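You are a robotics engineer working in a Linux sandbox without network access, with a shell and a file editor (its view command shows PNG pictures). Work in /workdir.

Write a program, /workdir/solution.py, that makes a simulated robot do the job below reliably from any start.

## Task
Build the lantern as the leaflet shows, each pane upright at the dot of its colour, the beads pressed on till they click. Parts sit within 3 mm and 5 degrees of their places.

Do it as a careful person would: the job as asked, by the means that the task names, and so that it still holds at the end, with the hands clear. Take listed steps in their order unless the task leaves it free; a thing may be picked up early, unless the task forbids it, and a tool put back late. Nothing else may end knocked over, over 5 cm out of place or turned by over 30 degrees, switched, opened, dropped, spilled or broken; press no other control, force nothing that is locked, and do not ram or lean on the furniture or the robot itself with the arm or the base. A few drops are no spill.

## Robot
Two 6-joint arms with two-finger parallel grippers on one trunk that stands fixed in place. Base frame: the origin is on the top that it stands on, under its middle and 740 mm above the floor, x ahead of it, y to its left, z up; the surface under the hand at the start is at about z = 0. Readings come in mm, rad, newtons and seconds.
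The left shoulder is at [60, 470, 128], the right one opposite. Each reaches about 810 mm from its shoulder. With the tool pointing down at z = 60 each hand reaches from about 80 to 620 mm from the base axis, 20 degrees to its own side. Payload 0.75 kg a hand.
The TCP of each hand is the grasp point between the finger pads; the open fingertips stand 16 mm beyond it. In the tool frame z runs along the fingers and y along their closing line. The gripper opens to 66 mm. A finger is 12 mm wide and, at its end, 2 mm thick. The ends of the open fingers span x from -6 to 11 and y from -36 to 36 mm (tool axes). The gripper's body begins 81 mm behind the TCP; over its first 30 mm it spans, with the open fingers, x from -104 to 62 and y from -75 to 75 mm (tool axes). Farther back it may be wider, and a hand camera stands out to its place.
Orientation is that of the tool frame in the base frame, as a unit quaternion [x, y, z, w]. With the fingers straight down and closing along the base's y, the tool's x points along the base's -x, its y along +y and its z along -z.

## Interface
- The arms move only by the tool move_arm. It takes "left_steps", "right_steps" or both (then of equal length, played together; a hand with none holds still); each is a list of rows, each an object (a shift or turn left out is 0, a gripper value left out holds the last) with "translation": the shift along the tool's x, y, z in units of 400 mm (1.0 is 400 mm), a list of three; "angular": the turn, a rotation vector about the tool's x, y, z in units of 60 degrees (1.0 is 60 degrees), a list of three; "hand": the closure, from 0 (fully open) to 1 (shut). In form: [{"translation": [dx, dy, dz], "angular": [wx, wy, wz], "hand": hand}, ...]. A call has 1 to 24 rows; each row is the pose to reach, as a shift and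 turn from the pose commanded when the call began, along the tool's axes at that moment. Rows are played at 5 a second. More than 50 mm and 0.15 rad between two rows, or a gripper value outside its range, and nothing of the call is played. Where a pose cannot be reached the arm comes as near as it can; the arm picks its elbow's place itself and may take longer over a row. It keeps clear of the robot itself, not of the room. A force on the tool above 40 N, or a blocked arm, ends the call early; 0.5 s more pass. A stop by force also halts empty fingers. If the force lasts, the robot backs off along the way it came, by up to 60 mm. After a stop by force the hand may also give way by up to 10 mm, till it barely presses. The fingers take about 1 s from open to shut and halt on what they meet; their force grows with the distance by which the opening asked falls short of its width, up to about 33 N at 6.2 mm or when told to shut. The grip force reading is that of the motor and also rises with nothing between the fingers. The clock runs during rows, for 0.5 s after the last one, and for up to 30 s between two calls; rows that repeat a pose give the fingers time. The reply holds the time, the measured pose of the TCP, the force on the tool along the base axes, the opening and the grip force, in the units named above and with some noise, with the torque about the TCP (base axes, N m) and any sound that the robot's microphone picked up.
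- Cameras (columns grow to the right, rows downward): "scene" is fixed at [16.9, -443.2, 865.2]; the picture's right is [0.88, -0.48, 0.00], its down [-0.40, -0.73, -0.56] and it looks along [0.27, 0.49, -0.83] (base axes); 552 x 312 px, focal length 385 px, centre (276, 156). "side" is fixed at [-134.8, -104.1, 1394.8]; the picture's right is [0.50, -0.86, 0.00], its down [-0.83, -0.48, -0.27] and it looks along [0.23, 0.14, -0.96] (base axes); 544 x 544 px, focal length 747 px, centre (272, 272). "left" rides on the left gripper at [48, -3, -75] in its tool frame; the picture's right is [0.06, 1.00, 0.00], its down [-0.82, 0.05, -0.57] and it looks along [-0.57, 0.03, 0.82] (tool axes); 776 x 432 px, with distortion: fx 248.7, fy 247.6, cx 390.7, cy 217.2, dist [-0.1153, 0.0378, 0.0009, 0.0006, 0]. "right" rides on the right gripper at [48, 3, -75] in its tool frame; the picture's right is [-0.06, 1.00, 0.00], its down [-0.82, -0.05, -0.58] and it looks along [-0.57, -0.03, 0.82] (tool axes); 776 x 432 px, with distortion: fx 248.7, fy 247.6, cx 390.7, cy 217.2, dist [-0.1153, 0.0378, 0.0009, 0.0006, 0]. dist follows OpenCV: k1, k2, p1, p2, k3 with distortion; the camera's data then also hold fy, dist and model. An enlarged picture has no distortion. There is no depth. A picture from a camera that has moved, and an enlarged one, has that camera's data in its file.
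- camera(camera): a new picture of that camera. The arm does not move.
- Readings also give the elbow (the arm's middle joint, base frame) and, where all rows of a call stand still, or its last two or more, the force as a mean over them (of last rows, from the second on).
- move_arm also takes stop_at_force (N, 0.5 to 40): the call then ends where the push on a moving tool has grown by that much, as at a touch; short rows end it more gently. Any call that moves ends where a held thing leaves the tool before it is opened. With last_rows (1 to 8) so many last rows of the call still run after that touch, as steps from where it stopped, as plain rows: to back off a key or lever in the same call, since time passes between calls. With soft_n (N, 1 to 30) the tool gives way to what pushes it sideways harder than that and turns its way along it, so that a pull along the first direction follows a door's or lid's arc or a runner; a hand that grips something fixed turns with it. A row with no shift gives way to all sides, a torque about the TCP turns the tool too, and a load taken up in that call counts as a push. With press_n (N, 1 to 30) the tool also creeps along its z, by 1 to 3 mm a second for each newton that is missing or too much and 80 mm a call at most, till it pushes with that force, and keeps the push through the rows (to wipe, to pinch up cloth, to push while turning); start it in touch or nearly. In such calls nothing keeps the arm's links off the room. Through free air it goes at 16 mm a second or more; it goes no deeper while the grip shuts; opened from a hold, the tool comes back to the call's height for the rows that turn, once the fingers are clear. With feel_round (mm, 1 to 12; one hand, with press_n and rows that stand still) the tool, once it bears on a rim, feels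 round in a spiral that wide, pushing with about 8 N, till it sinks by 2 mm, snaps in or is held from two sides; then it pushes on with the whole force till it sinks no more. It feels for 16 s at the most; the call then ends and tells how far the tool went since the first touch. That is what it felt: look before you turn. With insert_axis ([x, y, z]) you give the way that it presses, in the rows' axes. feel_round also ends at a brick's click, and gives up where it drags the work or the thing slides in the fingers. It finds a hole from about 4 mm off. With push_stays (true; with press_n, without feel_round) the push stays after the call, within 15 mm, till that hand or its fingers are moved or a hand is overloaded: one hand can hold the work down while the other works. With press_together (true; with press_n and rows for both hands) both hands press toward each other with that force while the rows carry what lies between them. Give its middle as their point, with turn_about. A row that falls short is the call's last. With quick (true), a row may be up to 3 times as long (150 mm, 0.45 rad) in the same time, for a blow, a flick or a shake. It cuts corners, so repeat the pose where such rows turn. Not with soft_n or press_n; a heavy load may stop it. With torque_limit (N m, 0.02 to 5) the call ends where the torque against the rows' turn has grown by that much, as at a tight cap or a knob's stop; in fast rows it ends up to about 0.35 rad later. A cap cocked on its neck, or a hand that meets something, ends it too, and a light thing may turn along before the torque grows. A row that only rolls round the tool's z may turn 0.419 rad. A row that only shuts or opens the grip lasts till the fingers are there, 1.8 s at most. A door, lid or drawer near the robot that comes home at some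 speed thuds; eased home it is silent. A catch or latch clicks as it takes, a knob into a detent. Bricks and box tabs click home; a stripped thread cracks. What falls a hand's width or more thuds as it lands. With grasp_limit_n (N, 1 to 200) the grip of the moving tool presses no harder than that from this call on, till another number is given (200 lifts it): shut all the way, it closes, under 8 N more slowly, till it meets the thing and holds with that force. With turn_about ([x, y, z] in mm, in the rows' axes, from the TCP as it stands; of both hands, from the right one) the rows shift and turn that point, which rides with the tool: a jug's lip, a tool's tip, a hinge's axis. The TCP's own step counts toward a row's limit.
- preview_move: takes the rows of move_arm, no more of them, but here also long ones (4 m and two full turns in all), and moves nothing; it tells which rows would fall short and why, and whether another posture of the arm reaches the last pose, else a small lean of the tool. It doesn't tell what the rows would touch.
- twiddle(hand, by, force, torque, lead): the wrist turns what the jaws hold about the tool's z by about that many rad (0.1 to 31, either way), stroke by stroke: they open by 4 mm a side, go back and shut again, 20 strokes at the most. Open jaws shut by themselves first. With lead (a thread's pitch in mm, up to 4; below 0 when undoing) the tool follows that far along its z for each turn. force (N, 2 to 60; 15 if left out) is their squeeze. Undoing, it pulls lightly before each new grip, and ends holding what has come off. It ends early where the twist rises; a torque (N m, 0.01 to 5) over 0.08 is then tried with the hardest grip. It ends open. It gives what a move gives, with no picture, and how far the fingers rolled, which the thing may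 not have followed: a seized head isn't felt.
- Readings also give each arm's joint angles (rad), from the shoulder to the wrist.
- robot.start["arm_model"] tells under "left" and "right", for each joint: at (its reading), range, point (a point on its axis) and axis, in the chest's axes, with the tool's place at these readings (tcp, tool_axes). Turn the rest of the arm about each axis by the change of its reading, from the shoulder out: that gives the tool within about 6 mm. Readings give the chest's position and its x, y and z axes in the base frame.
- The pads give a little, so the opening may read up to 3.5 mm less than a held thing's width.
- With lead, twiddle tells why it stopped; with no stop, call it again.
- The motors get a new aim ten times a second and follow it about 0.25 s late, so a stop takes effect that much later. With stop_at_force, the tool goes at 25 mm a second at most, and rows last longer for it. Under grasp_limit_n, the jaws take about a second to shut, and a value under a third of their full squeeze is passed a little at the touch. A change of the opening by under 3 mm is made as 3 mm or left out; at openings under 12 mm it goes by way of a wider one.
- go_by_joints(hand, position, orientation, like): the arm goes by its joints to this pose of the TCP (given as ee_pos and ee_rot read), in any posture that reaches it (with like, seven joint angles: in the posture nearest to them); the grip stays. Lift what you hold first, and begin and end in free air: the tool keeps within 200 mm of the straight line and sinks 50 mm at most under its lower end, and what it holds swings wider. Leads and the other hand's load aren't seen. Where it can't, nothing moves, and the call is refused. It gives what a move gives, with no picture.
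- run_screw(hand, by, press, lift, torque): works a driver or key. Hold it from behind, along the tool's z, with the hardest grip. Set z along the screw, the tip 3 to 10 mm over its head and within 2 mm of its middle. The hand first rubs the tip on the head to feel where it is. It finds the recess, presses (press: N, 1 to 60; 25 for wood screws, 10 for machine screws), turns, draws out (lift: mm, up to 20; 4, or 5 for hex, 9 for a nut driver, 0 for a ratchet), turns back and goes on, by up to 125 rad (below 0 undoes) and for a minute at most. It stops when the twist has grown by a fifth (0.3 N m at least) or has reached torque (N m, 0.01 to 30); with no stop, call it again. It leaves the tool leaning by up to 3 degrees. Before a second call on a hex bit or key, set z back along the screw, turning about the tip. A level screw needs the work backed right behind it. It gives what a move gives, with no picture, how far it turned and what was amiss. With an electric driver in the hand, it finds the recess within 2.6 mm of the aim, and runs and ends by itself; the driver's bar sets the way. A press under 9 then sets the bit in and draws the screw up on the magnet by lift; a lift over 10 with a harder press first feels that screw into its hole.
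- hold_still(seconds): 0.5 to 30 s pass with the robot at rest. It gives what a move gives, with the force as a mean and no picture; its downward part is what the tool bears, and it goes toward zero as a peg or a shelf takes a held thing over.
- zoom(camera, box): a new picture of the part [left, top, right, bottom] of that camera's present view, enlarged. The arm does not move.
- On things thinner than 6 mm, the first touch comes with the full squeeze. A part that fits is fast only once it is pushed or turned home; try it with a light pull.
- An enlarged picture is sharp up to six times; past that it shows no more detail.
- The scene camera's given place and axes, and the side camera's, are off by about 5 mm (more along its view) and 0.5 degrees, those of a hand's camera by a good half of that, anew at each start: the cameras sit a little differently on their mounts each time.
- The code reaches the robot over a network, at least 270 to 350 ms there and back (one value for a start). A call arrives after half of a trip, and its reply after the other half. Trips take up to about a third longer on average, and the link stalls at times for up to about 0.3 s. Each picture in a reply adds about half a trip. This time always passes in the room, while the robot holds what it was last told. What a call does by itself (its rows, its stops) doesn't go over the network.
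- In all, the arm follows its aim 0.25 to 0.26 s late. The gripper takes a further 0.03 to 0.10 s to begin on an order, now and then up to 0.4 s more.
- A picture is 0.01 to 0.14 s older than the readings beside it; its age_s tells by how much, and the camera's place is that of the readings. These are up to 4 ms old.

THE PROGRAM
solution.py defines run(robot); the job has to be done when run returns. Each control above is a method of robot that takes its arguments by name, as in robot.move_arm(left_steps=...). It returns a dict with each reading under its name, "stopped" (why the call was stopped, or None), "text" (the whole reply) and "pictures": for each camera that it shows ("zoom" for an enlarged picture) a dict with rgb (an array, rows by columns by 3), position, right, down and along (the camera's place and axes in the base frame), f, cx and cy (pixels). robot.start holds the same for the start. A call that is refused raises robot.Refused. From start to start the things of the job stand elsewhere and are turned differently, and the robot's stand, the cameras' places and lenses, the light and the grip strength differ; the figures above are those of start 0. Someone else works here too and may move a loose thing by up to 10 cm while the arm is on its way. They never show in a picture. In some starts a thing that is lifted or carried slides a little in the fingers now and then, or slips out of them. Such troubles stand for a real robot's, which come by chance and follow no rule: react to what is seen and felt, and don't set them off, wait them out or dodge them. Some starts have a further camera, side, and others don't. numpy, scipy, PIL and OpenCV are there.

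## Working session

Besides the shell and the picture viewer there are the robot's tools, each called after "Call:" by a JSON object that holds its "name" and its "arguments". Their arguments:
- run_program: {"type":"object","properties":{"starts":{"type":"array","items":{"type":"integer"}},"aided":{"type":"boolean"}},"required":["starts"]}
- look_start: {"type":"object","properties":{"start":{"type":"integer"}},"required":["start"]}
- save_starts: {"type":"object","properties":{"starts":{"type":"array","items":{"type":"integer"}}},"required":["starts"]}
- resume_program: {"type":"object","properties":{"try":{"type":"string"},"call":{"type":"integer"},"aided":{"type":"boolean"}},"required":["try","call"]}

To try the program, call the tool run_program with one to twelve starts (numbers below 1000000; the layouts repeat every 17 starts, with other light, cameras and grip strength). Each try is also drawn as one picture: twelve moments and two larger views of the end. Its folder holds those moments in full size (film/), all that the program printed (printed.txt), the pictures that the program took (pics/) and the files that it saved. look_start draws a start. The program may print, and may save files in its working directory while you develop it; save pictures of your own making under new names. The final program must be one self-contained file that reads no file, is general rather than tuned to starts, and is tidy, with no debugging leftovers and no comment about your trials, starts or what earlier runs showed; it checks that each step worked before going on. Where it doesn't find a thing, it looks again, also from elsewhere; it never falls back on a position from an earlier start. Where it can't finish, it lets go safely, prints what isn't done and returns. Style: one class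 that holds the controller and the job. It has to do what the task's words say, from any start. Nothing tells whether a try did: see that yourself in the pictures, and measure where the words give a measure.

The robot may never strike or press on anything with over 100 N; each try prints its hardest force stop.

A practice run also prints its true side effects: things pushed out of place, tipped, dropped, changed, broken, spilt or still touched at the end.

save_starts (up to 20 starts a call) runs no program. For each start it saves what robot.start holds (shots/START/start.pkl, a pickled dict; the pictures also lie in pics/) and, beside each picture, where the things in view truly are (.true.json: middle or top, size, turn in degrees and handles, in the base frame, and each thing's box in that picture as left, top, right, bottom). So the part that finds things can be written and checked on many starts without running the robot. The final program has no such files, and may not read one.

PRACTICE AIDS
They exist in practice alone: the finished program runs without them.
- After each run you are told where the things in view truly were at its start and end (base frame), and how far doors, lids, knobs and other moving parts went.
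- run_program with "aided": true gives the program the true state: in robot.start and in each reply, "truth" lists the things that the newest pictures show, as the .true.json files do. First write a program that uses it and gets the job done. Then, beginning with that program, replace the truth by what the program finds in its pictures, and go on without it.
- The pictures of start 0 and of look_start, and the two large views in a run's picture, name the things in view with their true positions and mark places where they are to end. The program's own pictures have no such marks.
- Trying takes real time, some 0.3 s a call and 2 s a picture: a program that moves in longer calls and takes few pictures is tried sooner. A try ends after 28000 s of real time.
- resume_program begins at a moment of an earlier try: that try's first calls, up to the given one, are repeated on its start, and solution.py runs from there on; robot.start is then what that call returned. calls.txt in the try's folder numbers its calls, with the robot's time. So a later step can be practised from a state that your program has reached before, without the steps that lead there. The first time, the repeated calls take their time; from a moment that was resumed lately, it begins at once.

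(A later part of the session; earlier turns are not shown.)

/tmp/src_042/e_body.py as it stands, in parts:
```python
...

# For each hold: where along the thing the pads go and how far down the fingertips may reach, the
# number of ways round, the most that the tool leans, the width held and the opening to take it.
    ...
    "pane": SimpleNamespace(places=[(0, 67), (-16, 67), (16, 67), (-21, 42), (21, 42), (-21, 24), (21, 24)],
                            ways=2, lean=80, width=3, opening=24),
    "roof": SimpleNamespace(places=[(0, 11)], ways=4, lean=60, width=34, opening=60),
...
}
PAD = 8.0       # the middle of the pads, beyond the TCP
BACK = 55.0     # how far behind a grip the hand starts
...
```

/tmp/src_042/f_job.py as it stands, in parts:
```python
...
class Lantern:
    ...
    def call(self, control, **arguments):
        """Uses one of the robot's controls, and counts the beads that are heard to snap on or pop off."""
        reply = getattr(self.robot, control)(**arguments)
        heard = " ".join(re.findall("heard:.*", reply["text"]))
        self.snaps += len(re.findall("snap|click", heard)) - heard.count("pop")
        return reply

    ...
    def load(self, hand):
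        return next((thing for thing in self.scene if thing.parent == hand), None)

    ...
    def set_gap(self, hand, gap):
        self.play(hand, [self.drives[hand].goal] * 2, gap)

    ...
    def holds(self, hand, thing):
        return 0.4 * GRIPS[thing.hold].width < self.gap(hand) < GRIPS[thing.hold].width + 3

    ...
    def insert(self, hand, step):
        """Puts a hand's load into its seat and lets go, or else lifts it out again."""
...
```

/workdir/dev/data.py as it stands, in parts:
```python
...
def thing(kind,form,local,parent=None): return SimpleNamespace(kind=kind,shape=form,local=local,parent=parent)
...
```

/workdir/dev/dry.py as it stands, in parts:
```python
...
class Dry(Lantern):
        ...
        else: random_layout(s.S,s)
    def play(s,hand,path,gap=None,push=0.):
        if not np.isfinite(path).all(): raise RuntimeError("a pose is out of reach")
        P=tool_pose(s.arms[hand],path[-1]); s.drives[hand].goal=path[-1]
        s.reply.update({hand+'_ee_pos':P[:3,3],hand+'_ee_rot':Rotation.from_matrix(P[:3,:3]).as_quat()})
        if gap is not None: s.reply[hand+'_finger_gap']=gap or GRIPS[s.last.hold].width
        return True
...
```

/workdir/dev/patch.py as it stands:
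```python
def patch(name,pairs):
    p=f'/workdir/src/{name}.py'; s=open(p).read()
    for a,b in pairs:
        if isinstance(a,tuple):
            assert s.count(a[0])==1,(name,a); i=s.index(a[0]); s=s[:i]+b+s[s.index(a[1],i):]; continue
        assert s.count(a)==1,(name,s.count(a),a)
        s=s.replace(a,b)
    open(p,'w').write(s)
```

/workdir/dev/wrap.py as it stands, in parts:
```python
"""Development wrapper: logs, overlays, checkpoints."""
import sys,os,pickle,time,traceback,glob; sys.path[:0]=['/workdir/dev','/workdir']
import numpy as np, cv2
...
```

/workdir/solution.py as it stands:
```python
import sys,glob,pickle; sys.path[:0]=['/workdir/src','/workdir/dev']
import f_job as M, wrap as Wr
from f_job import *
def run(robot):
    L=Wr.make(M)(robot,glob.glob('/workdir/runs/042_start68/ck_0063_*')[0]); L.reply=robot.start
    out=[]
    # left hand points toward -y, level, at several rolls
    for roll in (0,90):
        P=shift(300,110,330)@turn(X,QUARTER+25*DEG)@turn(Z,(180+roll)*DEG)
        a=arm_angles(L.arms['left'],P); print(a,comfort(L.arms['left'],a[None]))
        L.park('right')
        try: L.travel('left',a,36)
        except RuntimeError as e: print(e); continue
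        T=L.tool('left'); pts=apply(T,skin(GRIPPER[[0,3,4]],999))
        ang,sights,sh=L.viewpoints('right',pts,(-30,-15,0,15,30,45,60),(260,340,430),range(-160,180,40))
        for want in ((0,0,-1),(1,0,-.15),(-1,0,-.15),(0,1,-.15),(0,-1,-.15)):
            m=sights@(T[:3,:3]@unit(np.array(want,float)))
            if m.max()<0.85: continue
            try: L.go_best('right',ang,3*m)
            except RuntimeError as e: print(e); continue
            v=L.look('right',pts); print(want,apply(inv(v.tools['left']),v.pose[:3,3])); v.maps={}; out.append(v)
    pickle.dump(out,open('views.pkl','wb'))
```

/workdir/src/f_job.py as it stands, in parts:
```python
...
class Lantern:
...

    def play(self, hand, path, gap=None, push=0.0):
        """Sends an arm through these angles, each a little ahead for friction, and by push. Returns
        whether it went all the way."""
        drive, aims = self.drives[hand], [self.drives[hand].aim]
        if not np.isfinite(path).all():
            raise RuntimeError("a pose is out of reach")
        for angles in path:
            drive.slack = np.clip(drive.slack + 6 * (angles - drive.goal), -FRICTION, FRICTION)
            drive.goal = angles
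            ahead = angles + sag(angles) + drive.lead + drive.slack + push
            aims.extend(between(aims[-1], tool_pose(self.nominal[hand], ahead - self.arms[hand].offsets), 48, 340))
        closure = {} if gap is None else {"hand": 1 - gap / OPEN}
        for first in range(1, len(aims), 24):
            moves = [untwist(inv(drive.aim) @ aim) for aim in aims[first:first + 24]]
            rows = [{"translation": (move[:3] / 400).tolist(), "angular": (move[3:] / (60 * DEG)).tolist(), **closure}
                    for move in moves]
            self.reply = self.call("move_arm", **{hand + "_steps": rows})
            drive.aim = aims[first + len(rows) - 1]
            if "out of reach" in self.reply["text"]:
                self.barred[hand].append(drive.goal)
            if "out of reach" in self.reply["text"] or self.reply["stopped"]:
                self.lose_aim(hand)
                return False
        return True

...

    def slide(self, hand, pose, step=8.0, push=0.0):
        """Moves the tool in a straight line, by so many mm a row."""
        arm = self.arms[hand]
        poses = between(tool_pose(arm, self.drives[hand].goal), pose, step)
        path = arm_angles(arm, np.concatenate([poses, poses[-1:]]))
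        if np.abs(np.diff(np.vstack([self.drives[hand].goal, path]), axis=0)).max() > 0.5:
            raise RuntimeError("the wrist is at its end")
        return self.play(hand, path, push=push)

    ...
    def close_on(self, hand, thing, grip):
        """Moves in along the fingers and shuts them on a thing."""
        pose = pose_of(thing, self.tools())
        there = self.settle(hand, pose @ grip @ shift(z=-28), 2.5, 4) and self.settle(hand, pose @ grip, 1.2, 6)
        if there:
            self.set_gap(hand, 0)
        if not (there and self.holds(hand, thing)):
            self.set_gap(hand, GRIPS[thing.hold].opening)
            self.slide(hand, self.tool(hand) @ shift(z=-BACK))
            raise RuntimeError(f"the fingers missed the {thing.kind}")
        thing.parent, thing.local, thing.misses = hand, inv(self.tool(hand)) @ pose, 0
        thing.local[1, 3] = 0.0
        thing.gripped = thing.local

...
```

```bash
cd /workdir && cat src/a_head.py src/b_shapes.py
```

```text
"""Builds the lantern of the leaflet with two arms.

Lengths are in mm and angles in rad. Poses are 4 x 4 matrices in a frame that lies on the table
and nearly matches the robot's base frame. A thing's own frame is at the middle of its foot.
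"""
import collections
import contextlib
import functools
import itertools
import re
from types import SimpleNamespace

import cv2
import numpy as np
from scipy.ndimage import gaussian_filter1d
from scipy.optimize import least_squares
from scipy.sparse.csgraph import dijkstra
from scipy.spatial import cKDTree
from scipy.spatial.transform import Rotation

HANDS = ("left", "right")
OTHER = {"left": "right", "right": "left"}
X, Y, Z = 0, 1, 2
DEG = np.pi / 180
QUARTER = np.pi / 2
CORNERS = ((1, 1), (-1, 1), (-1, -1), (1, -1))


# ---------------------------------------------------------------- poses

def shift(x=0.0, y=0.0, z=0.0):
    """The pose (or poses, for arrays) of a plain shift."""
    by = np.stack(np.broadcast_arrays(x, y, z), axis=-1)
    pose = np.tile(np.eye(4), by.shape[:-1] + (1, 1))
    pose[..., :3, 3] = by
    return pose


def turn(axis, angle):
    """The pose (or poses, for an array) of a turn about X, Y or Z."""
    pose = np.tile(np.eye(4), np.shape(angle) + (1, 1))
    i, j = (axis + 1) % 3, (axis + 2) % 3
    pose[..., i, i] = pose[..., j, j] = np.cos(angle)
    pose[..., j, i] = np.sin(angle)
    pose[..., i, j] = -np.sin(angle)
    return pose


def frame(axes, origin):
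    """The pose with these three axes, made square, at this origin."""
    pose = shift(*origin)
    pose[:3, :3] = Rotation.from_matrix(np.transpose(axes)).as_matrix()
    return pose


def twist(six):
    """The pose of a shift and a rotation vector."""
    pose = shift(*six[:3])
    pose[:3, :3] = Rotation.from_rotvec(six[3:]).as_matrix()
    return pose


def untwist(pose):
    return np.r_[pose[:3, 3], Rotation.from_matrix(pose[:3, :3]).as_rotvec()]


def inv(pose):
    return np.linalg.inv(pose)


def apply(pose, points):
    """Points carried by a pose, or by each of several poses."""
    moved = np.atleast_2d(points) @ np.swapaxes(pose[..., :3, :3], -1, -2) + pose[..., None, :3, 3]
    return moved[..., 0, :] if np.ndim(points) == 1 else moved


def unit(vectors):
    return vectors / (np.linalg.norm(vectors, axis=-1, keepdims=True) + 1e-12)


# ---------------------------------------------------------------- arms
# An arm's six angles: bearing, rise of the upper arm, bend of the elbow, roll of the forearm,
# pitch of the wrist and roll of the tool. The elbow is kept up and the wrist pitched down.

def arm_frames(arm, angles):
    """The frames of the upper arm, the forearm and the tool."""
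    a = np.moveaxis(np.asarray(angles, float), -1, 0)
    upper = arm.root @ turn(Z, a[0]) @ turn(Y, -a[1])
    fore = upper @ shift(arm.links[0]) @ turn(Y, -a[2])
    wrist = fore @ shift(arm.links[1]) @ turn(X, a[3]) @ turn(Y, a[4]) @ turn(X, a[5])
    return upper, fore, wrist @ shift(arm.links[2]) @ turn(Y, QUARTER)


def tool_pose(arm, angles):
    return arm_frames(arm, angles)[2]


def arm_angles(arm, poses):
    """The angles that give these tool poses; NaN where they are too far away."""
    first, second, third = arm.links
    wrist = inv(arm.root) @ poses @ turn(Y, -QUARTER) @ shift(-third)
    x, y, z = np.moveaxis(wrist[..., :3, 3], -1, 0)
    with np.errstate(invalid="ignore"):
        bend = -np.arccos((x * x + y * y + z * z - first ** 2 - second ** 2) / (2 * first * second))
    bearing = np.arctan2(y, x)
    rise = np.arctan2(z, np.hypot(x, y)) - np.arctan2(second * np.sin(bend), first + second * np.cos(bend))
    rest = turn(Y, rise + bend) @ turn(Z, -bearing) @ wrist
    return np.stack([bearing, rise, bend, np.arctan2(rest[..., 1, 0], -rest[..., 2, 0]),
                     np.arccos(np.clip(rest[..., 0, 0], -1, 1)),
                     np.arctan2(rest[..., 0, 1], rest[..., 0, 2])], axis=-1)


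def nominal_arm(start, hand):
    """Shoulder, link lengths and ranges from the robot's own model."""
    model = start["arm_model"][hand]
    chest = frame(start["chest axes"], start["chest position"])
    joints = [0, 1, 3, 4, 5, 6]
    shoulder, elbow, wrist, tcp = apply(chest, np.array([model["point"][i] for i in (1, 3, 5)] + [model["tcp"]]))
    arm = SimpleNamespace(root=shift(*shoulder),
                          links=np.linalg.norm([elbow - shoulder, wrist - elbow, tcp - wrist], axis=1))
    angles = arm_angles(arm, chest @ frame(model["tool_axes"], model["tcp"]))
    back = inv(tool_pose(arm, angles))
    axes = np.array([untwist(tool_pose(arm, angles + 0.1 * step) @ back)[3:] for step in np.eye(6)])
    signs = np.sign(np.sum(axes * (np.array(model["axis"])[joints] @ chest[:3, :3].T), axis=1))
    spans = np.array(model["range"])[joints] - np.array(model["at"])[joints, None]
    arm.low, arm.high = np.sort(angles[:, None] + signs[:, None] * spans, axis=1).T
    return arm
from a_head import *
#<<<

# ---------------------------------------------------------------- shapes

PITCH = 42.0        # from the base's middle to a row of rods
DECK = 20.0         # top of the base plate
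POST_TOP = 110.0
ROOF_TOP = 116.0
ROD_TIP = 124.0
DOT_OUT = 52.5      # from the base's middle to a dot
SLOTS = (-75.0, -25.0, 25.0, 75.0)
PANE_COLOURS = ("green", "blue", "red", "yellow")

# Hue and its play in degrees, then the ranges of saturation and of brightness (the table's is 1).
COLOURS = {
    "white": (45, 32, 0.045, 0.24, 0.95, 99.0),
    "paper": (45, 45, 0.025, 0.15, 0.85, 99.0),
    "cream": (44, 12, 0.10, 0.29, 0.45, 99.0),
    "ivory": (45, 25, 0.05, 0.29, 0.45, 99.0),
    "wood": (33, 6, 0.30, 0.68, 0.36, 99.0),
    "brown": (22, 9, 0.22, 0.66, 0.12, 1.00),
    "orange": (19, 9, 0.56, 9.0, 0.45, 99.0),
    "amber": (19, 10, 0.50, 9.0, 0.15, 99.0),
    "teal": (172, 16, 0.35, 9.0, 0.20, 99.0),
    "green": (118, 38, 0.20, 9.0, 0.20, 99.0),
    "blue": (222, 28, 0.22, 9.0, 0.20, 99.0),
    "red": (3, 17, 0.40, 9.0, 0.35, 99.0),
    "yellow": (42, 9, 0.56, 9.0, 0.40, 99.0),
    "robot": (0, 360, 1e-6, 0.32, 0.001, 0.32),
    "table": (0, 360, 1e-6, 0.14, 0.30, 2.20),
}


def circle(radius, z, at=(0, 0), count=32):
    angles = np.arange(count) * 2 * np.pi / count
    return np.c_[at[0] + radius * np.cos(angles), at[1] + radius * np.sin(angles), np.full(count, z)]


def oblong(half_x, half_y, z, at=(0, 0), corner=0.0):
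    if not corner:
        return np.array([(at[0] + i * half_x, at[1] + j * half_y, z) for i, j in CORNERS], float)
    arcs = circle(corner, z, at, 12)[np.arange(4)[:, None] * 3 + np.arange(4) - 12]
    return np.vstack(arcs + oblong(half_x - corner, half_y - corner, 0)[:, None])


def box(half_x, half_y, bottom, top, at=(0, 0)):
    return np.array([(at[0] - half_x, at[1] - half_y, bottom), (at[0] + half_x, at[1] + half_y, top)], float)


def edges(start, end, face, other_face, outward, sharp):
    """Rows of: both ends, the normals of both faces, the way out of the colour, and whether the
    edge shows even where it is no outline."""
    parts = np.broadcast_arrays(start, end, face, other_face, outward)
    return np.c_[np.concatenate(parts, axis=-1).reshape(-1, 15), np.full(parts[0].size // 3, sharp)]


def loft(rings, sharp_rings=(), sharp_sides=False, place=np.eye(4)):
    """The edges of a convex body through rings that are stacked along z."""
    rings = apply(place, np.array(rings))
    ahead = np.roll(rings, -1, axis=1)
    sides = unit(np.cross(ahead[1:] - rings[:-1], rings[1:] - ahead[:-1]))
    cap = np.broadcast_to(place[:3, 2], sides[:1].shape)
    faces = np.concatenate([-cap, sides, cap])
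    behind = np.roll(sides, 1, axis=1)
    return np.vstack([edges(rings[:-1], rings[1:], sides, behind, sides + behind, sharp_sides)]
                     + [edges(rings[i], ahead[i], faces[i], faces[i + 1], faces[i] + faces[i + 1], i in sharp_rings)
                        for i in range(len(rings))])


def mark(ring, face=(0, 0, 1), filled=False):
    """A closed line on a face; filled, it is the outline of a patch of colour."""
    ahead = np.roll(ring, -1, axis=0)
    return edges(ring, ahead, face, face, unit(np.cross(ahead - ring, face)) * filled, True)


def slab(half_x, half_y, height, bevel):
    """A plate with rounded edges."""
    angles = np.linspace(0, QUARTER, 4)
    rims = [(bevel * (1 - np.cos(a)), bevel * (1 - np.sin(a))) for a in angles[::-1]]
    rims += [(bevel * (1 - np.cos(a)), height - bevel * (1 - np.sin(a))) for a in angles]
    return loft([oblong(half_x - inset, half_y - inset, z, corner=bevel - inset + 0.1) for inset, z in rims])


def skin(boxes, spacing):
    """Points over the surfaces of boxes."""
    points = []
    for low, high in boxes:
        counts = np.ceil((high - low) / spacing).astype(int) + 1
        grid = np.array(list(itertools.product(*map(np.linspace, low, high, counts))))
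        points.append(grid[np.any((grid == low) | (grid == high), axis=1)])
    return np.vstack(points)


def shape(lines, boxes, signs=(), symmetry=4, spacing=8.0):
    """lines: pairs of a colour and its edges. signs: what shows the thing from afar, as a weight,
    a colour and the points where that colour is (or, with a weight below 0, is not)."""
    return SimpleNamespace(edges=np.vstack([part for _, part in lines]),
                           colours=np.concatenate([[colour] * len(part) for colour, part in lines]),
                           boxes=np.array(boxes), cloud=skin(boxes, spacing), signs=signs, symmetry=symmetry)


@functools.cache
def base_shape():
    lines, boxes = [("white", slab(62, 62, DECK, 3.0))], [box(62, 62, 0, DECK), box(22, 22, DECK, DECK + 2.5)]
    for at in np.array(CORNERS) * PITCH:
        rod = loft([oblong(half, half, z, at) for half, z in ((4, DECK), (4, 112), (2.7, 116))], (0,), True)
        tip = loft([circle(r, z, at, 16) for r, z in ((2.7, 116), (3, 121), (3, 123), (2, ROD_TIP))])
        lines += [("wood", rod), ("wood", tip)]
        boxes.append(box(4, 4, DECK, ROD_TIP, at))
    dots = circle(DOT_OUT, DECK, count=4)
    lines += [("dot", mark(circle(6, DECK, at, 24), filled=True)) for at in dots]
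    signs = [(1.0, "white", oblong(56, 56, DECK, corner=12)), (-1.0, "white", oblong(80, 80, 10, corner=20)),
             (1.0, "dot", dots), (-1.0, "dot", circle(32, DECK, count=8)),
             (1.0, "wood", np.vstack([oblong(PITCH, PITCH, z) for z in (45, 100)]))]
    return shape(lines, boxes, signs)


@functools.cache
def post_shape():
    lines = [loft([oblong(12, 12, 0), oblong(12, 12, 90)], (0, 1), True)]
    sides, groove = turn(Z, np.arange(4) * QUARTER), np.array([(12, 2, 0), (12, 2, 90), (12, -2, 90), (12, -2, 0)])
    for z, face in ((0, -1), (90, 1)):
        lines.append(mark(oblong(4.3, 4.3, z), (0, 0, face)))
        lines += [mark(apply(side, oblong(2.5, 2, z, (9.5, 0))), (0, 0, face))[:3] for side in sides]
    lines += [mark(apply(side, groove), side[:3, 0])[::2] for side in sides]
    signs = [(1.0, "brown", np.vstack([circle(5, z, count=4) for z in (10, 45, 80)])),
             (-0.7, "brown", np.vstack([circle(32, z, count=8) for z in (10, 80)])),
             (0.3, "table", circle(36, 0, count=8))]
    return shape([("brown", np.vstack(lines))], [box(12, 12, 0, 90)], signs)


@functools.cache
def fallen_post_shape():
    """What shows a post that lies on its side, along x."""
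    signs = [(1.0, "brown", np.array([(x, y, 16) for x in (-36, -12, 12, 36) for y in (-4, 4)])),
             (-0.7, "brown", oblong(62, 30, 12, corner=25)), (0.3, "table", oblong(66, 36, 0, corner=25))]
    return SimpleNamespace(signs=signs, symmetry=2, boxes=np.array([box(45, 12, 0, 24)]))


@functools.cache
def roof_shape():
    holes = [mark(oblong(4.4, 4.4, 6, at)[::-1], filled=True) for at in np.array(CORNERS) * PITCH]
    lines = [("teal", np.vstack([loft([oblong(59, 59, 0), oblong(59, 59, 6)], (0, 1), True)] + holes)),
             ("white", loft([oblong(17, 17, 30), oblong(1, 1, 42)], (0,), True))]
    signs = [(1.0, "teal", oblong(52, 52, 6, corner=10)), (-1.0, "teal", oblong(74, 74, 6, corner=20))]
    return shape(lines, [box(59, 59, 0, 6), box(17, 17, 6, 33), box(8, 8, 33, 42)], signs)


@functools.cache
def light_shape():
    lines = [("ivory", loft([circle(19, 0), circle(19, 15), circle(18, 16)])),
             ("wood", loft([circle(r, z, count=16) for r, z in ((3, 16), (4.8, 23), (0.6, 36))]))]
    signs = [(1.0, "cream", circle(12, 13, count=8)), (-1.0, "cream", circle(34, 8, count=12)),
             (0.3, "wood", circle(1, 25, count=1)), (0.5, "table", circle(36, 0, count=8))]
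    return shape(lines, [box(19, 19, 0, 16), box(4.8, 4.8, 16, 36)], signs, symmetry=24)


@functools.cache
def bead_shape():
    lines = [("amber", loft([circle(r, z) for r, z in ((7, 0.3), (8.7, 3.3), (8.7, 14), (7.1, 17.6))], (3,)))]
    signs = [(1.0, "orange", circle(3, 9, count=4)), (-1.0, "orange", circle(20, 9, count=12)),
             (0.4, "table", circle(22, 0, count=8))]
    return shape(lines, [box(9, 9, 0, 18)], signs, symmetry=24, spacing=6.0)


@functools.cache
def pane_shape(colour):
    faces = [oblong(34.5, 44.5, z, corner=3.0) for z in (-1.5, 1.5)]
    lines = [(colour, loft(faces, (0, 1), place=shift(z=44.5) @ turn(X, QUARTER)))]
    return shape(lines, [box(34.5, 1.5, 0, 89)], symmetry=2, spacing=6.0)


@functools.cache
def block_shape():
    between = np.array([(x, y, 18) for x in (-86, -50, 0, 50, 86) for y in (-30, 0, 30)])
    tops = np.array([(x, y, 80) for x in SLOTS for y in (-24, 24)])
    signs = [(1.0, "wood", between), (-1.0, "wood", oblong(110, 58, 10, corner=20)), (1.0, "dot", tops)]
    return shape([("wood", slab(92, 40, 22, 2.0))], [box(92, 40, 0, 22)], signs, symmetry=2)


@functools.cache
def leaflet_shape():
    """A sheet that leans back on its stand, with its frame at the middle of its lower edge."""
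    lean = np.array([0, 140, 262]) / 297
    sheet = lambda across, up: np.array([(x, 0, 0) + s * lean for x in across for s in up])
    rim = sheet((210, -210), (0, 297))[[0, 1, 3, 2]]
    signs = [(1.0, "paper", sheet((-195, -100, 0, 100, 195), (12, 150, 285))),
             (-1.0, "paper", np.vstack([sheet((-235, 235), (12, 150, 285)), sheet((-150, 0, 150), (-25, 322))])),
             (0.3, "table", sheet((-180, -90, 0, 90, 180), (0,)) - (0, 30, 0))]
    steps = [box(210, 97 - 14 * i, 0, 53 * (i + 1), (0, 97 + 14 * i)) for i in range(5)]
    form = shape([("paper", mark(rim, np.cross((1, 0, 0), lean), filled=True))], steps, signs, symmetry=1, spacing=500)
    form.cloud = np.vstack([sheet(np.linspace(-210, 210, 22), np.linspace(0, 297, 16)), skin(steps[-1:], 40)])
    return form


SHAPES = {"base": base_shape, "post": post_shape, "roof": roof_shape, "light": light_shape, "bead": bead_shape,
          "block": block_shape, "leaflet": leaflet_shape}
```

```bash
cd /workdir && cat src/c_vision.py
```

```text
from b_shapes import *
#<<<

# ---------------------------------------------------------------- pictures

def camera_pose(picture):
    return frame([picture["right"], picture["down"], picture["along"]], picture["position"])


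def make_view(picture, balance=1, camera=None):
    """A picture with its camera's pose and the colour that the table has in it."""
    return SimpleNamespace(rgb=picture["rgb"], balance=np.float32(balance), focal=picture["f"],
                           centre=np.array([picture["cx"], picture["cy"]]), pose=camera_pose(picture),
                           camera=camera, maps={}, tools={}, robot=[])


def table_grey(picture):
    """The colour of the bare table, which is most of what lies between the arms."""
    view = make_view(picture)
    pixels = project(view, np.array(list(itertools.product(range(0, 450, 10), range(-450, 450, 10), [0]))))
    colours = sample(view.rgb, pixels[None, inside(view, pixels)])[0]
    top, low = colours.max(axis=1), colours.min(axis=1)
    return np.median(colours[(top > 60) & (top - low < 0.25 * top)], axis=0)


def colour_map(view, colour, level=0):
    """How much each pixel looks like this colour, from 0 to 255, in a picture halved level times."""
    if (colour, level) in view.maps:
        return view.maps[colour, level]
    if level:
        likeness = cv2.pyrDown(colour_map(view, colour, level - 1))
    elif colour == "dot":
        likeness = np.max([colour_map(view, name) for name in PANE_COLOURS], axis=0)
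    else:
        middle, play = COLOURS[colour][:2]
        pale, vivid, dark, bright = np.log(np.float32(COLOURS[colour][2:]))
        smooth = cv2.GaussianBlur(view.rgb / view.balance, (0, 0), 0.8)
        hue, *others = cv2.split(cv2.cvtColor(smooth, cv2.COLOR_RGB2HSV))
        saturation, value = np.log(others[0] + 0.003), np.log(others[1] + 0.003)
        margins = [(play - np.abs(np.abs(np.abs(hue - middle) - 180) - 180)) / 6,
                   np.minimum(saturation - pale, vivid - saturation) / 0.35,
                   np.minimum(value - dark, bright - value) / 0.45]
        likeness = (255 * np.clip(0.5 + np.minimum.reduce(margins), 0, 1)).astype(np.uint8)
    view.maps[colour, level] = likeness
    return likeness


def project(view, points):
    local = apply(inv(view.pose), points)
    return view.centre + view.focal * local[..., :2] / np.maximum(local[..., 2:], 1.0)


def inside(view, pixels, rim=4):
    return np.all((pixels > rim) & (pixels < np.array(view.rgb.shape[1::-1]) - rim), axis=-1)


def sample(image, pixels):
    """An image's values at a two-dimensional array of pixel places."""
    places = (pixels - 0.5).astype(np.float32)
    return np.float32(cv2.remap(image, places, None, cv2.INTER_LINEAR, borderMode=cv2.BORDER_REPLICATE))


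def hidden(points, eye, pose, boxes, own=False):
    """Which points these boxes hide from the eye. A box doesn't hide its own skin."""
    back = inv(pose)
    start = apply(back, points)[:, None]
    way = apply(back, eye) - start + 1e-9
    cuts = (boxes[:, 0] + 0.3 - start) / way, (boxes[:, 1] - 0.3 - start) / way
    hit = np.maximum(np.minimum(*cuts).max(axis=2), 0) < np.minimum(np.maximum(*cuts).min(axis=2), 1)
    if own:
        hit &= ~np.all((start > boxes[:, 0] - 0.3) & (start < boxes[:, 1] + 0.3), axis=2)
    return hit.any(axis=1)


def pose_of(thing, tools=None):
    """Where a thing is. It stands on the table, rides on another thing or is in a hand."""
    if thing.parent is None:
        return thing.local
    return (tools[thing.parent] if thing.parent in HANDS else pose_of(thing.parent, tools)) @ thing.local


def outline(view, thing, scene, most=300):
    """Points along those edges of a thing that the view should show."""
    pose, eye, rows = pose_of(thing, view.tools), view.pose[:3, 3], thing.shape.edges
    sight = apply(inv(pose), eye) - rows[:, :3]
    front, other = np.sum(sight * rows[:, 6:9], axis=1) > 0, np.sum(sight * rows[:, 9:12], axis=1) > 0
    index = np.flatnonzero(np.where(rows[:, 15] > 0, front | other, front ^ other))
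    ends = project(view, apply(pose, rows[index, :6].reshape(-1, 2, 3)))
    lengths = np.minimum(np.linalg.norm(ends[:, 1] - ends[:, 0], axis=1), 1200) / 3 + 1e-9
    places = np.interp(np.arange(0.5, lengths.sum()), np.r_[0, np.cumsum(lengths)], np.arange(len(index) + 1))
    index, part = index[places.astype(int)], places[:, None] % 1
    points = apply(pose, rows[index, :3] * (1 - part) + rows[index, 3:6] * part)
    keep = np.flatnonzero(inside(view, project(view, points)))
    keep = keep[::len(keep) // (2 * most) + 1]
    keep = keep[~hidden(points[keep], eye, pose, thing.shape.boxes, own=True)]
    for solid in view.robot + [(pose_of(t, view.tools), t.shape.boxes) for t in scene if t is not thing]:
        keep = keep[~hidden(points[keep], eye, *solid)]
    keep = keep[::len(keep) // most + 1]
    index, points = index[keep], points[keep]
    pixels = project(view, points)
    along = unit(project(view, points + 0.1 * unit(rows[index, 3:6] - rows[index, :3]) @ pose[:3, :3].T) - pixels)
    normals = along[:, ::-1] * (-1, 1)
    outward = np.sum(normals * (project(view, points + 0.1 * rows[index, 12:15] @ pose[:3, :3].T) - pixels), axis=1)
    painted = np.all(rows[index, 6:9] == rows[index, 9:12], axis=1)
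    return SimpleNamespace(view=view, thing=thing, points=points, pixels=pixels,
                           normals=normals * np.where(outward < 0, -1, 1)[:, None], colours=thing.shape.colours[index],
                           outer=((front ^ other)[index] | painted) & np.any(rows[index, 12:15] != 0, axis=1))


def colour_step(line, moves, level, reach):
    """How much of their colour lies inside and outside the points of an outline, for each of
    several ways to move them. The picture is halved level times."""
    pixels = (line.pixels + moves - 0.5) / 2 ** level + 0.5
    sides = np.zeros((2,) + moves.shape[:2])
    for colour in np.unique(line.colours):
        image, rows = colour_map(line.view, colour, level), line.colours == colour
        sides[:, :, rows] = [sample(image, pixels[:, rows] + side * reach * line.normals[rows]) for side in (-1, 1)]
    return sides / 255


def edge_candidates(line, reach, count=3):
    """The offsets in pixels of the clearest edges across each point, and how well each would do."""
    steps = np.arange(-reach - 3, reach + 3.1, 0.5)
    across = line.pixels[:, None] + steps[:, None] * line.normals[:, None]
    along = line.normals[:, None, ::-1] * (-1, 1)
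    profile = np.mean([sample(line.view.rgb, across + side * along) for side in (-1.5, 0, 1.5)], axis=0)
    profile /= line.view.balance
    slope = np.linalg.norm(gaussian_filter1d(profile, 1.4, axis=1, order=1), axis=2)
    slope /= profile.mean(axis=2) + 0.3
    middle = slope[:, 1:-1]
    peaks = middle * ((middle > slope[:, :-2]) & (middle >= slope[:, 2:]) & (np.abs(steps[1:-1]) <= reach))
    best = np.argsort(-peaks, axis=1)[:, :count]
    before, peak, after = (np.take_along_axis(slope, best + i, axis=1) for i in range(3))
    offsets = steps[best + 1] + 0.25 * np.clip((before - after) / np.minimum(before - 2 * peak + after, -1e-9), -1, 1)
    within = colour_step(line, offsets.T[..., None] * line.normals, 0, 2.5)[0].T
    return offsets, np.clip(np.take_along_axis(peaks, best, axis=1) / 0.025 - 0.2, 0, 1) * (0.25 + 0.75 * within)


# ---------------------------------------------------------------- fitting

WRIST = 200.0       # from the TCP back to the point that the hand turns about


def loose(subject, play, moved=np.eye(4)):
    """An unknown: a thing, a view or a hand whose pose may be off by a play, and which may have been
    moved already. A play is six standard deviations, of shifts and turns in the carrier's axes."""
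    return SimpleNamespace(subject=subject, play=play, moved=untwist(moved) / np.maximum(play, 1e-9))


def is_view(subject):
    return hasattr(subject, "rgb")


def rides_on(thing, carrier):
    return thing is carrier or (thing.parent not in (None,) + HANDS and rides_on(thing.parent, carrier))


def pivot(subject, view):
    """The frame in which a play is meant."""
    if is_view(subject):
        return subject.pose
    if subject in HANDS:
        return view.tools[subject] @ shift(z=-WRIST)
    carrier = pose_of(subject, view.tools) @ inv(subject.local)
    return carrier if subject.parent in HANDS else carrier @ shift(*subject.local[:3, 3])


def nudge(unknown, step, views):
    """Moves an unknown by a step in units of its play."""
    subject = unknown.subject
    unknown.moved = unknown.moved + step
    for view in views if subject in HANDS else views[:1]:
        about = pivot(subject, view)
        move = about @ twist(step * unknown.play) @ inv(about)
        if is_view(subject):
            subject.pose = move @ subject.pose
        elif subject in HANDS:
            view.tools[subject] = move @ view.tools[subject]
            view.pose = move @ view.pose if view.camera == subject else view.pose
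        else:
            pose = pose_of(subject, view.tools)
            subject.local = subject.local @ inv(pose) @ move @ pose


def sense(subject, line):
    """Whether an outline moves with something (1), against it (-1) or not at all."""
    if subject in HANDS:
        return (line.thing.parent == subject) - (line.view.camera == subject)
    return -1 if subject is line.view else int(rides_on(line.thing, subject))


def pixel_slopes(line, unknowns):
    """How the pixels of an outline move with each unknown, per unit of its play."""
    slopes = np.zeros((len(line.points), 2, len(unknowns), 6))
    for i, unknown in enumerate(unknowns):
        if sense(unknown.subject, line):
            about = pivot(unknown.subject, line.view)
            axes = about[:3, :3].T[:, None] * sense(unknown.subject, line)
            turned = np.cross(axes, line.points - about[:3, 3])
            moves = np.concatenate([np.broadcast_to(axes, turned.shape), turned]) * unknown.play[:, None, None]
            slopes[:, :, i] = np.moveaxis(project(line.view, line.points + 1e-3 * moves) - line.pixels, 0, -1) * 1e3
    return slopes.reshape(len(line.points), 2, 6 * len(unknowns))


def outlines(views, carriers, scene, most):
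    """The outlines of some things and of what rides on them."""
    things = [t for t in scene if any(rides_on(t, carrier) for carrier in carriers)]
    lines = [outline(view, thing, scene, most) for view in views for thing in things]
    return [line for line in lines if line.outer.sum() > 3]


def seek(views, unknown, scene, width=1.0, things=None):
    """Moves one unknown, within its play times width, to where its outlines, or those of these
    things, best part the colours. Returns how well they then do, from 0 to 1."""
    lines = [line for line in outlines(views, things or [unknown.subject], scene, 120) if sense(unknown.subject, line)]
    if not lines:
        return 0.0
    slopes = [pixel_slopes(line, [unknown]) * width for line in lines]
    across = np.vstack([np.einsum("np,npk->nk", line.normals, s) for line, s in zip(lines, slopes)])
    spread, ways = np.linalg.eigh(across.T @ across / len(across))
    spread = np.sqrt(np.maximum(spread, 1e-9))
    rng = np.random.default_rng(0)
    tries = np.vstack([np.zeros(6), rng.normal(0, 1.3, (900, 6))])
    top = int(np.clip(np.log2(spread[-1] / 3), 1, 4))
    for level in [top] + list(range(top, 0, -1)) + [1]:
        gain = sum(np.subtract(*colour_step(line, np.moveaxis(s @ tries.T, -1, 0), level, 1.2)) @ line.outer
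                   for line, s in zip(lines, slopes)) / sum(line.outer.sum() for line in lines)
        order = np.argsort(0.003 * np.sum(tries ** 2, axis=1) - gain)
        best = tries[order[:12]]
        jitter = rng.normal(size=(300, 6)) * np.minimum(0.5, 0.6 * 2 ** level / spread) * rng.uniform(0.2, 1, (300, 1))
        tries = np.vstack([best, best[np.arange(300) % 12] + jitter @ ways.T])
    nudge(unknown, best[0] * width, views)
    return float(gain[order[0]])


def refine(views, unknowns, scene, things=None, firm=1.0, reaches=(6, 3, 2)):
    """Fits the unknowns to the edges in the views, holding them by firm times their play to where
    they began. Returns, for each thing, the share of its outline that was found and the number of
    points looked at."""
    shares = collections.defaultdict(lambda: (0.0, 0))
    for reach in reaches:
        lines = outlines(views, things or [unknown.subject for unknown in unknowns], scene, 300)
        if not lines:
            return shares
        slopes = np.vstack([np.einsum("np,npk->nk", line.normals, pixel_slopes(line, unknowns)) for line in lines])
        offsets, merits = map(np.vstack, zip(*(edge_candidates(line, reach) for line in lines)))
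        moved = np.concatenate([unknown.moved for unknown in unknowns])
        step, rows = np.zeros_like(moved), np.arange(len(slopes))
        for scale in np.geomspace(reach, max(0.6, reach / 4), 6):
            weights = merits * np.exp(-0.5 * ((offsets - (slopes @ step)[:, None]) / scale) ** 2)
            choice = weights.argmax(axis=1)
            weighted = slopes.T * weights[rows, choice] * (firm / max(1.0, scale)) ** 2
            step = np.linalg.solve(weighted @ slopes + np.eye(len(step)), weighted @ offsets[rows, choice] - moved)
        for unknown, six in zip(unknowns, step.reshape(-1, 6)):
            nudge(unknown, six, views)
    found = (merits * (np.abs(offsets - (slopes @ step)[:, None]) < 1.2)).max(axis=1) > 0.35
    owners = np.concatenate([np.where(line.outer, id(line.thing), 0) for line in lines])
    shares.update({owner: (found[owners == owner].mean(), np.sum(owners == owner)) for owner in set(owners)})
    return shares


def fit(views, unknown, scene, widths, things=None):
    """Seeks one unknown at these widths in turn and then refines it. Returns how well it parts the
    colours, and what refine returns."""
    gains = [seek(views, unknown, scene, width, things) for width in widths]
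    return gains[-1], refine(views, [loose(unknown.subject, unknown.play * widths[-1])], scene, things)


# ---------------------------------------------------------------- finding things on the table

CELL = 4.0
GRID_FROM, GRID_SIZE = np.array([-260.0, -760.0]), (270, 380)


def evidence(views, colour, z, known):
    """A map of the plane at height z: how much the views agree on this colour there."""
    if (colour, z) not in known:
        total = weight = 0
        rows, columns = np.ogrid[:GRID_SIZE[1], :GRID_SIZE[0]]
        flags = cv2.INTER_LINEAR | cv2.WARP_INVERSE_MAP
        for view in views:
            rays = inv(view.pose)[:3] @ [[CELL, 0, GRID_FROM[0]], [0, CELL, GRID_FROM[1]], [0, 0, z], [0, 0, 1]]
            lens = np.array([[view.focal, 0, view.centre[0] - 0.5], [0, view.focal, view.centre[1] - 0.5], [0, 0, 1]])
            ahead = rays[2, 0] * columns + rays[2, 1] * rows + rays[2, 2] > 50
            found, free = (cv2.warpPerspective(image, lens @ rays, GRID_SIZE, flags=flags) / 255
                           for image in (colour_map(view, colour), 255 - colour_map(view, "robot")))
            total, weight = total + found * ahead, weight + np.maximum(found, free) * ahead
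        known[colour, z] = (total / (weight + 0.2 + 0.08 * len(views))).astype(np.float32)
    return known[colour, z]


def likely_places(views, form, known, scene):
    """Poses for a shape on the table, the likeliest first, that leave room for what is in the
    scene by the time that each is asked for."""
    turns = turn(Z, np.arange(0, 360 / form.symmetry, 15 if form.symmetry > 1 else 10) * DEG)
    scores = np.zeros((len(turns),) + GRID_SIZE[::-1], np.float32)
    for score, turned in zip(scores, turns):
        for weight, colour, points in form.signs:
            for x, y, z in apply(turned, points):
                found, moved = evidence(views, colour, round(z), known), np.c_[np.eye(2), (-x / CELL, -y / CELL)]
                score += weight / len(points) * cv2.warpAffine(found, moved, GRID_SIZE)
    best, radius = scores.max(axis=0), np.abs(form.boxes[0, :, :2]).min()
    while True:
        for thing in scene:
            if thing.parent is None:
                foot = cv2.convexHull(np.int32((apply(thing.local, thing.shape.cloud)[:, :2] - GRID_FROM) / CELL + 0.5))
                cv2.fillConvexPoly(best, foot, -9)
                cv2.polylines(best, [foot], True, -9, int(1.2 * radius / CELL) + 1)
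        row, column = np.unravel_index(best.argmax(), best.shape)
        cv2.circle(best, (int(column), int(row)), int(max(20, 0.8 * np.abs(form.boxes[0, :, :2]).max()) / CELL), -9, -1)
        yield shift(*GRID_FROM + CELL * np.array([column, row])) @ turns[scores[:, row, column].argmax()]
```

```bash
cd /workdir && cat > /tmp/p1.py <<'EOF'
import sys; sys.path.insert(0,'/workdir/dev')
from patch import patch
patch('e_body',[
(('# For each hold: where along','PAD = 8.0'),
'''def hold(places, ways, lean, width, opening, squeeze=200):
    """A way to hold a part: where along it the pads go and how far down the fingertips may reach, the
    number of ways round, the most that the tool leans, the width held, the opening to take it and the
    hardest squeeze in N."""
    return SimpleNamespace(**locals())


GRIPS = {
    "light": hold([(0, 8.5)], ways=24, lean=70, width=38, opening=54, squeeze=13),
    "flame": hold([(0, 18)], ways=24, lean=80, width=9, opening=26, squeeze=13),
    "post": hold([(0, 60), (-4, 60), (4, 60)], ways=4, lean=70, width=24, opening=48),
    "pane": hold([(0, 67), (-16, 67), (16, 67), (-21, 42), (21, 42), (-21, 24), (21, 24)],
                 ways=2, lean=80, width=3, opening=24),
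    "roof": hold([(0, 11)], ways=4, lean=60, width=34, opening=60),
    "bead": hold([(0, 4)], ways=24, lean=60, width=18, opening=36),
}
'''),
])
s=open('/workdir/src/e_body.py').read().replace('def hold(places','def grasp(places').replace(': hold([',': grasp([').replace('                 ways=2, lean=80','                  ways=2, lean=80')
open('/workdir/src/e_body.py','w').write(s)
patch('f_job',[
('def play(self, hand, path, gap=None, push=0.0):','def play(self, hand, path, gap=None, push=0.0, **limits):'),
('self.call("move_arm", **{hand + "_steps": rows})','self.call("move_arm", **{hand + "_steps": rows}, **limits)'),
('''    def slide(self, hand, pose, step''','''    def shut_on(self, hand, thing):
        """Shuts the fingers as hard as a thing bears. Returns whether they hold it."""
        self.play(hand, [self.drives[hand].goal] * 2, 0, grasp_limit_n=GRIPS[thing.hold].squeeze)
        return self.holds(hand, thing)

    def slide(self, hand, pose, step'''),
('''        if there:
            self.set_gap(hand, 0)
        if not (there and self.holds(hand, thing)):
''','''        if not (there and self.shut_on(hand, thing)):
'''),
('''                self.set_gap(hand, 0)
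                if not self.holds(hand, self.load(hand)):
''','''                if not self.shut_on(hand, self.load(hand)):
'''),
])
EOF
python3 /tmp/p1.py && sed -i 's/def play(s,hand,path,gap=None,push=0.):/def play(s,hand,path,gap=None,push=0.,**k):/' dev/dry.py && cat dev/wrap.py && dev/rs 042_start68 63 0 1 && ls runs/042_start68 runs/042_start76 runs/042_start64 | grep ck_00
```

```text
"""Development wrapper: logs, overlays, checkpoints."""
import sys,os,pickle,time,traceback,glob; sys.path[:0]=['/workdir/dev','/workdir']
import numpy as np, cv2
np.set_printoptions(precision=2,suppress=True,linewidth=200)
cv2.setNumThreads(1)
class Spy:
    def __init__(s,robot,log): s.r=robot; s.n=0; s.start=robot.start; s.Refused=robot.Refused; s.log=log; s.truth=robot.start.get('truth'); s.t=robot.start.get('time',0)
    def __getattr__(s,name):
        def f(**k):
            s.n+=1
            try: r=getattr(s.r,name)(**k)
            except s.Refused as e: s.log('REFUSED',name,e); raise
            s.t=r.get('time',s.t); s.last=r
            if r.get('truth'): s.truth=r['truth']
            extra=[l for l in r['text'].split('\n') if l and not l.startswith(('time','left_','right_','chest','left joints','right joints','stops so far'))]
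            if (name not in('zoom','camera') or 'heard' in r['text']) and (extra or r['stopped']): s.log('  NOTE',name,r['stopped'],extra)
            return r
        return f
def make(M):
    class Dev(M.Lantern):
        def __init__(s,robot,state=None):
            s.logf=open('log.txt','w'); spy=Spy(robot,s.log); s.npic=0; s.t0=time.time()
            if state: s.eases={}; vars(s).update(pickle.load(open(state,'rb'))); s.robot=spy; spy.n=s.calls; s.troubles=(RuntimeError,robot.Refused)
            else: M.Lantern.__init__(s,spy)
        def log(s,*a): print(f'[{s.robot.n} {s.robot.t:.0f}s]',*a,file=s.logf,flush=True)
        def save(s,tag):
            s.calls=s.robot.n; pickle.dump({k:v for k,v in vars(s).items() if k not in('robot','logf','t0','troubles','eases')},open(f'ck_{s.calls:04d}_{tag}.pkl','wb')); s.log('CHECKPOINT',tag,f'real {time.time()-s.t0:.0f} cpu {time.process_time():.0f}')
        def draw(s,views,tag,things=None):
            for v in views:
                im=np.clip(v.rgb/v.balance*120,0,255).astype(np.uint8)[...,::-1].copy()
                for t in things or s.scene:
                    l=M.outline(v,t,s.scene+[x for x in things or [] if not any(x is y for y in s.scene)],250)
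                    for (x,y),o in zip(l.pixels,l.outer): cv2.circle(im,(int(x),int(y)),1 if o else 0,(0,255,0) if o else (255,0,255),-1)
                s.npic+=1; cv2.putText(im,f'{s.npic} c{s.robot.n} {tag}',(4,18),0,.6,(0,255,255),2); cv2.imwrite(f'v{s.npic:03d}_{tag}.jpg',im)
    def trace(name,show=lambda s,a,r:'',before=None):
        if not hasattr(M.Lantern,name): return
        f=getattr(M.Lantern,name)
        def g(s,*a,**k):
            if before: before(s,a)
            try: r=f(s,*a,**k)
            except Exception as e:
                if not getattr(e,'seen',0): e.seen=1; s.log('RAISE in',name,repr(e))
                raise
            x=show(s,a,r)
            if x is not None: s.log(name,x)
            return r
        setattr(Dev,name,g)
    import importlib.util
    exec(open('/workdir/dev/traces.py').read(),dict(M=M,trace=trace,np=np,Dev=Dev,pickle=pickle))
    return Dev
def where(M,P): v=M.untwist(P); return f'({v[0]:.1f} {v[1]:.1f} {v[2]:.1f}|{np.degrees(v[3]):.1f} {np.degrees(v[4]):.1f} {np.degrees(v[5]):.1f})'
ck_0063_survey.pkl
ck_0077_took_light.pkl
ck_0085_lined.pkl
ck_0063_survey.pkl
ck_0071_took_light.pkl
ck_0079_lined.pkl
ck_0062_survey.pkl
ck_0071_took_light.pkl
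ck_0082_lined.pkl
```

```bash
cd /workdir && cat solution.py && grep -n "shut_on\|grasp(" src/*.py && cat dev/traces.py
```

```text
import sys,glob; sys.path[:0]=['/workdir/src','/workdir/dev']
import f_job as M, wrap as Wr
from f_job import *
def run(robot):
    
    L=Wr.make(M)(robot,glob.glob('/workdir/runs/042_start68/ck_0063_*')[0]); L.reply=robot.start
    for step in L.steps()[0:1]: L.do(step)
    for h in HANDS: L.park(h)
src/e_body.py:96:def grasp(places, ways, lean, width, opening, squeeze=200):
src/e_body.py:104:    "light": grasp([(0, 8.5)], ways=24, lean=70, width=38, opening=54, squeeze=13),
src/e_body.py:105:    "flame": grasp([(0, 18)], ways=24, lean=80, width=9, opening=26, squeeze=13),
src/e_body.py:106:    "post": grasp([(0, 60), (-4, 60), (4, 60)], ways=4, lean=70, width=24, opening=48),
src/e_body.py:107:    "pane": grasp([(0, 67), (-16, 67), (16, 67), (-21, 42), (21, 42), (-21, 24), (21, 24)],
src/e_body.py:109:    "roof": grasp([(0, 11)], ways=4, lean=60, width=34, opening=60),
src/e_body.py:110:    "bead": grasp([(0, 4)], ways=24, lean=60, width=18, opening=36),
src/f_job.py:149:    def shut_on(self, hand, thing):
src/f_job.py:710:        if not (there and self.shut_on(hand, thing)):
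src/f_job.py:1060:                if not self.shut_on(hand, self.load(hand)):
from wrap import where
W=lambda P:where(M,P)
def spy(name):
    f=getattr(M,name); f=getattr(f,'orig',f)
    def g(*a,**k): r=f(*a,**k); setattr(M,'last_'+name,r); setattr(M,'args_'+name,a); return r
    g.orig=f; setattr(M,name,g); import c_vision; hasattr(c_vision,name) and setattr(c_vision,name,g)
for n in('seek','refine','solve_errors'): spy(n)
shares=lambda s:' '.join(f'{t.kind[:2]}{int(100*M.last_refine[id(t)][0])}/{M.last_refine[id(t)][1]}' for t in s.scene if M.last_refine[id(t)][1])
trace('find_base',lambda s,a,r:W(r.local))
trace('calibrate',lambda s,a,r:f'{r} {W(s.base.local)} {s.dots} {M.last_solve_errors[2] if r else 0}')
trace('find',lambda s,a,r:a[0]+' '+' '.join(f'{t.likeness:.2f}@{t.local[0,3]:.0f},{t.local[1,3]:.0f}' for t in r))
trace('find_panes',lambda s,a,r:' '.join(f'{t.colour}:{t.likeness:.2f}' for t in s.scene if t.parent is a[0]))
trace('survey',lambda s,a,r:s.save('survey'))
trace('locate',lambda s,a,r:(s.draw(a[1],'locate_'+a[0].kind),f'{a[0].kind} {r} gain {M.last_seek:.2f} {shares(s)} {W(a[0].local)}')[1])
trace('settle',lambda s,a,r:None if r else f'{r} {a[0]} miss {(s.tool(a[0])-a[1])[:3,3]} lead {np.round(s.drives[a[0]].lead*1000)}')
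trace('route',lambda s,a,r:None if len(r)<4 else f'{a[0]} {len(r)} legs')
trace('travel',lambda s,a,r:None)
def note(s,hand,seat,tag,foot=None):
    if hand is None: return s.log('  ',tag)
    P=s.load(hand).local if s.load(hand) else M.shift(*foot)@M.inv(M.shift(*-seat[:3,3])@seat); pose=seat if foot is not None else s.over(hand,seat,0)
    P=M.inv(pose@P)@s.tool(hand)@P; s.log('  ',tag,W(P),'F',*np.round(s.reply[hand+'_wrist_force']).astype(int))
Dev.note=note
trace('choose',lambda s,a,r:f'{r[0].kind} {r[1]} at {W(M.pose_of(r[0]))} tilt {np.degrees(np.arccos(-r[2][2,2])):.0f}')
trace('close_on',lambda s,a,r:f'gap {s.gap(a[0])} force {s.reply[a[0]+"_gripper_force"]} {W(a[1].local)}')
def fitted(s,a,r): s._f.append(f'{r.doubt}:{int(100*r.share)}'); M.fits.append((r,M.args_refine[0],M.last_refine))
trace('fit_part',fitted)
def chosen(s,a):
    r,v,M.last_refine=next((f for f in M.fits if f[0].poses[0] is s.scene[0].local),M.fits[0]); return v
def before_measure(s,a): s._f=[]; M.fits=[]; s._b=(a[0].local.copy(),s.base.local.copy(),s.tools())
wr=lambda s,t:(s.tool(t.parent)-s._b[2][t.parent])[:3,3].round(1) if t.parent in M.HANDS else ''
trace('measure',lambda s,a,r:(s.draw(chosen(s,a),'measure_'+a[0].kind),f'{r} part {W(a[0].local@M.inv(s._b[0]))} base {W(M.inv(s._b[1])@s.base.local)} wr {wr(s,a[0])} S{int(100*M.last_refine[id(a[0])][0])} {"/".join(s._f) if len(s._f)>1 else ""} {shares(s)} {[round(float(np.degrees(p.local[1,0])),1) for p in s.scene if p.seated and p.kind=="post"]}')[1],before_measure)
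trace('take',lambda s,a,r:s.save('took_'+a[1].kind))
trace('line_up',lambda s,a,r:(setattr(s,'lined',(a[0],r)),s.save('lined'),delattr(s,'lined'))[1])
trace('do',lambda s,a,r:s.save('fit_'+a[0].kind))
trace('check',lambda s,a,r:r)
trace('press_top',lambda s,a,r:'')
trace('enter',lambda s,a,r:r)
trace('clear',lambda s,a,r:None)
trace('hand_over',lambda s,a,r:s.save('handed'))
trace('set_down',lambda s,a,r:s.save('set'))
trace('follow_base',lambda s,a,r:W(s.base.local))
trace('take_stock',lambda s,a,r:(s.draw(a[0],'stock') if not r or s.floor==0 else 0,r)[1])
trace('insert',lambda s,a,r:a[1].thing is not None)
trace('advance',lambda s,a,r:None)
trace('recover',lambda s,a,r:s.save('recovered'),lambda s,a:s.save('trouble'))
trace('find_fallen',lambda s,a,r:f'{r} '+' '.join(f'{t.likeness:.2f}@{W(t.local)}' for t in s.scene[len(s.scene)-r:]))
trace('try_out',lambda s,a,r:f'{r.likeness:.2f} {W(r.local)}' if abs(r.local[2,2])<.5 else None)
```

Call:
{"name": "resume_program", "arguments": {"try": "042_start68", "call": 63}}

```text
start 68: the program ran to its end; ended at 224 s after 39 calls; force stops 0; side effects: none; picture: runs/044_start68/film.png
truly, at the start (base frame, mm): lantern base middle [320.0, 52.0, 62.0], turned 156.0 degrees; battery tea light middle [261.0, 356.0, 18.0], turned 102.0 degrees; grooved post middle [165.0, 96.0, 45.0], turned -75.0 degrees; grooved post middle [85.0, 229.0, 45.0], turned 174.0 degrees; grooved post middle [268.0, 280.0, 45.0], turned 59.0 degrees; grooved post middle [344.0, 208.0, 45.0], turned -125.0 degrees; lantern pane middle [238.0, -161.0, 51.0], turned -5.0 degrees; lantern pane middle [228.0, -263.0, 51.0], turned -5.0 degrees; lantern pane middle [242.0, -114.0, 51.0], turned -5.0 degrees; lantern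 pane middle [233.0, -214.0, 51.0], turned -5.0 degrees; lantern roof middle [357.0, 515.0, 21.0], turned 36.0 degrees; cap bead middle [140.0, 6.0, 9.0], turned -158.0 degrees; cap bead middle [86.0, -159.0, 9.0], turned -105.0 degrees; cap bead middle [124.0, -33.0, 9.0], turned -102.0 degrees; cap bead middle [193.0, -39.0, 9.0], turned -4.0 degrees; leaflet middle [564.0, 3.0, 133.0], turned -85.0 degrees
truly, at the end (base frame, mm): lantern base middle [319.0, 53.0, 62.0], turned 156.0 degrees; battery tea light middle [319.0, 54.0, 38.0], turned -70.0 degrees; grooved post middle [165.0, 96.0, 45.0], turned -75.0 degrees; grooved post middle [85.0, 229.0, 45.0], turned 174.0 degrees; grooved post middle [268.0, 280.0, 45.0], turned 59.0 degrees; grooved post middle [344.0, 208.0, 45.0], turned -125.0 degrees; lantern pane middle [238.0, -161.0, 51.0], turned -5.0 degrees; lantern pane middle [228.0, -263.0, 51.0], turned -5.0 degrees; lantern pane middle [242.0, -114.0, 51.0], turned -5.0 degrees; lantern pane middle [233.0, -214.0, 51.0], turned -5.0 degrees; lantern roof middle [357.0, 515.0, 21.0], turned 36.0 degrees; cap bead middle [140.0, 6.0, 9.0], turned -158.0 degrees; cap bead middle [86.0, -159.0, 9.0], turned -105.0 degrees; cap bead middle [124.0, -33.0, 9.0], turned -102.0 degrees; cap bead middle [193.0, -39.0, 9.0], turned -4.0 degrees; glue stick lid middle [600.0, 610.0, 76.0], turned -40.0 degrees
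```

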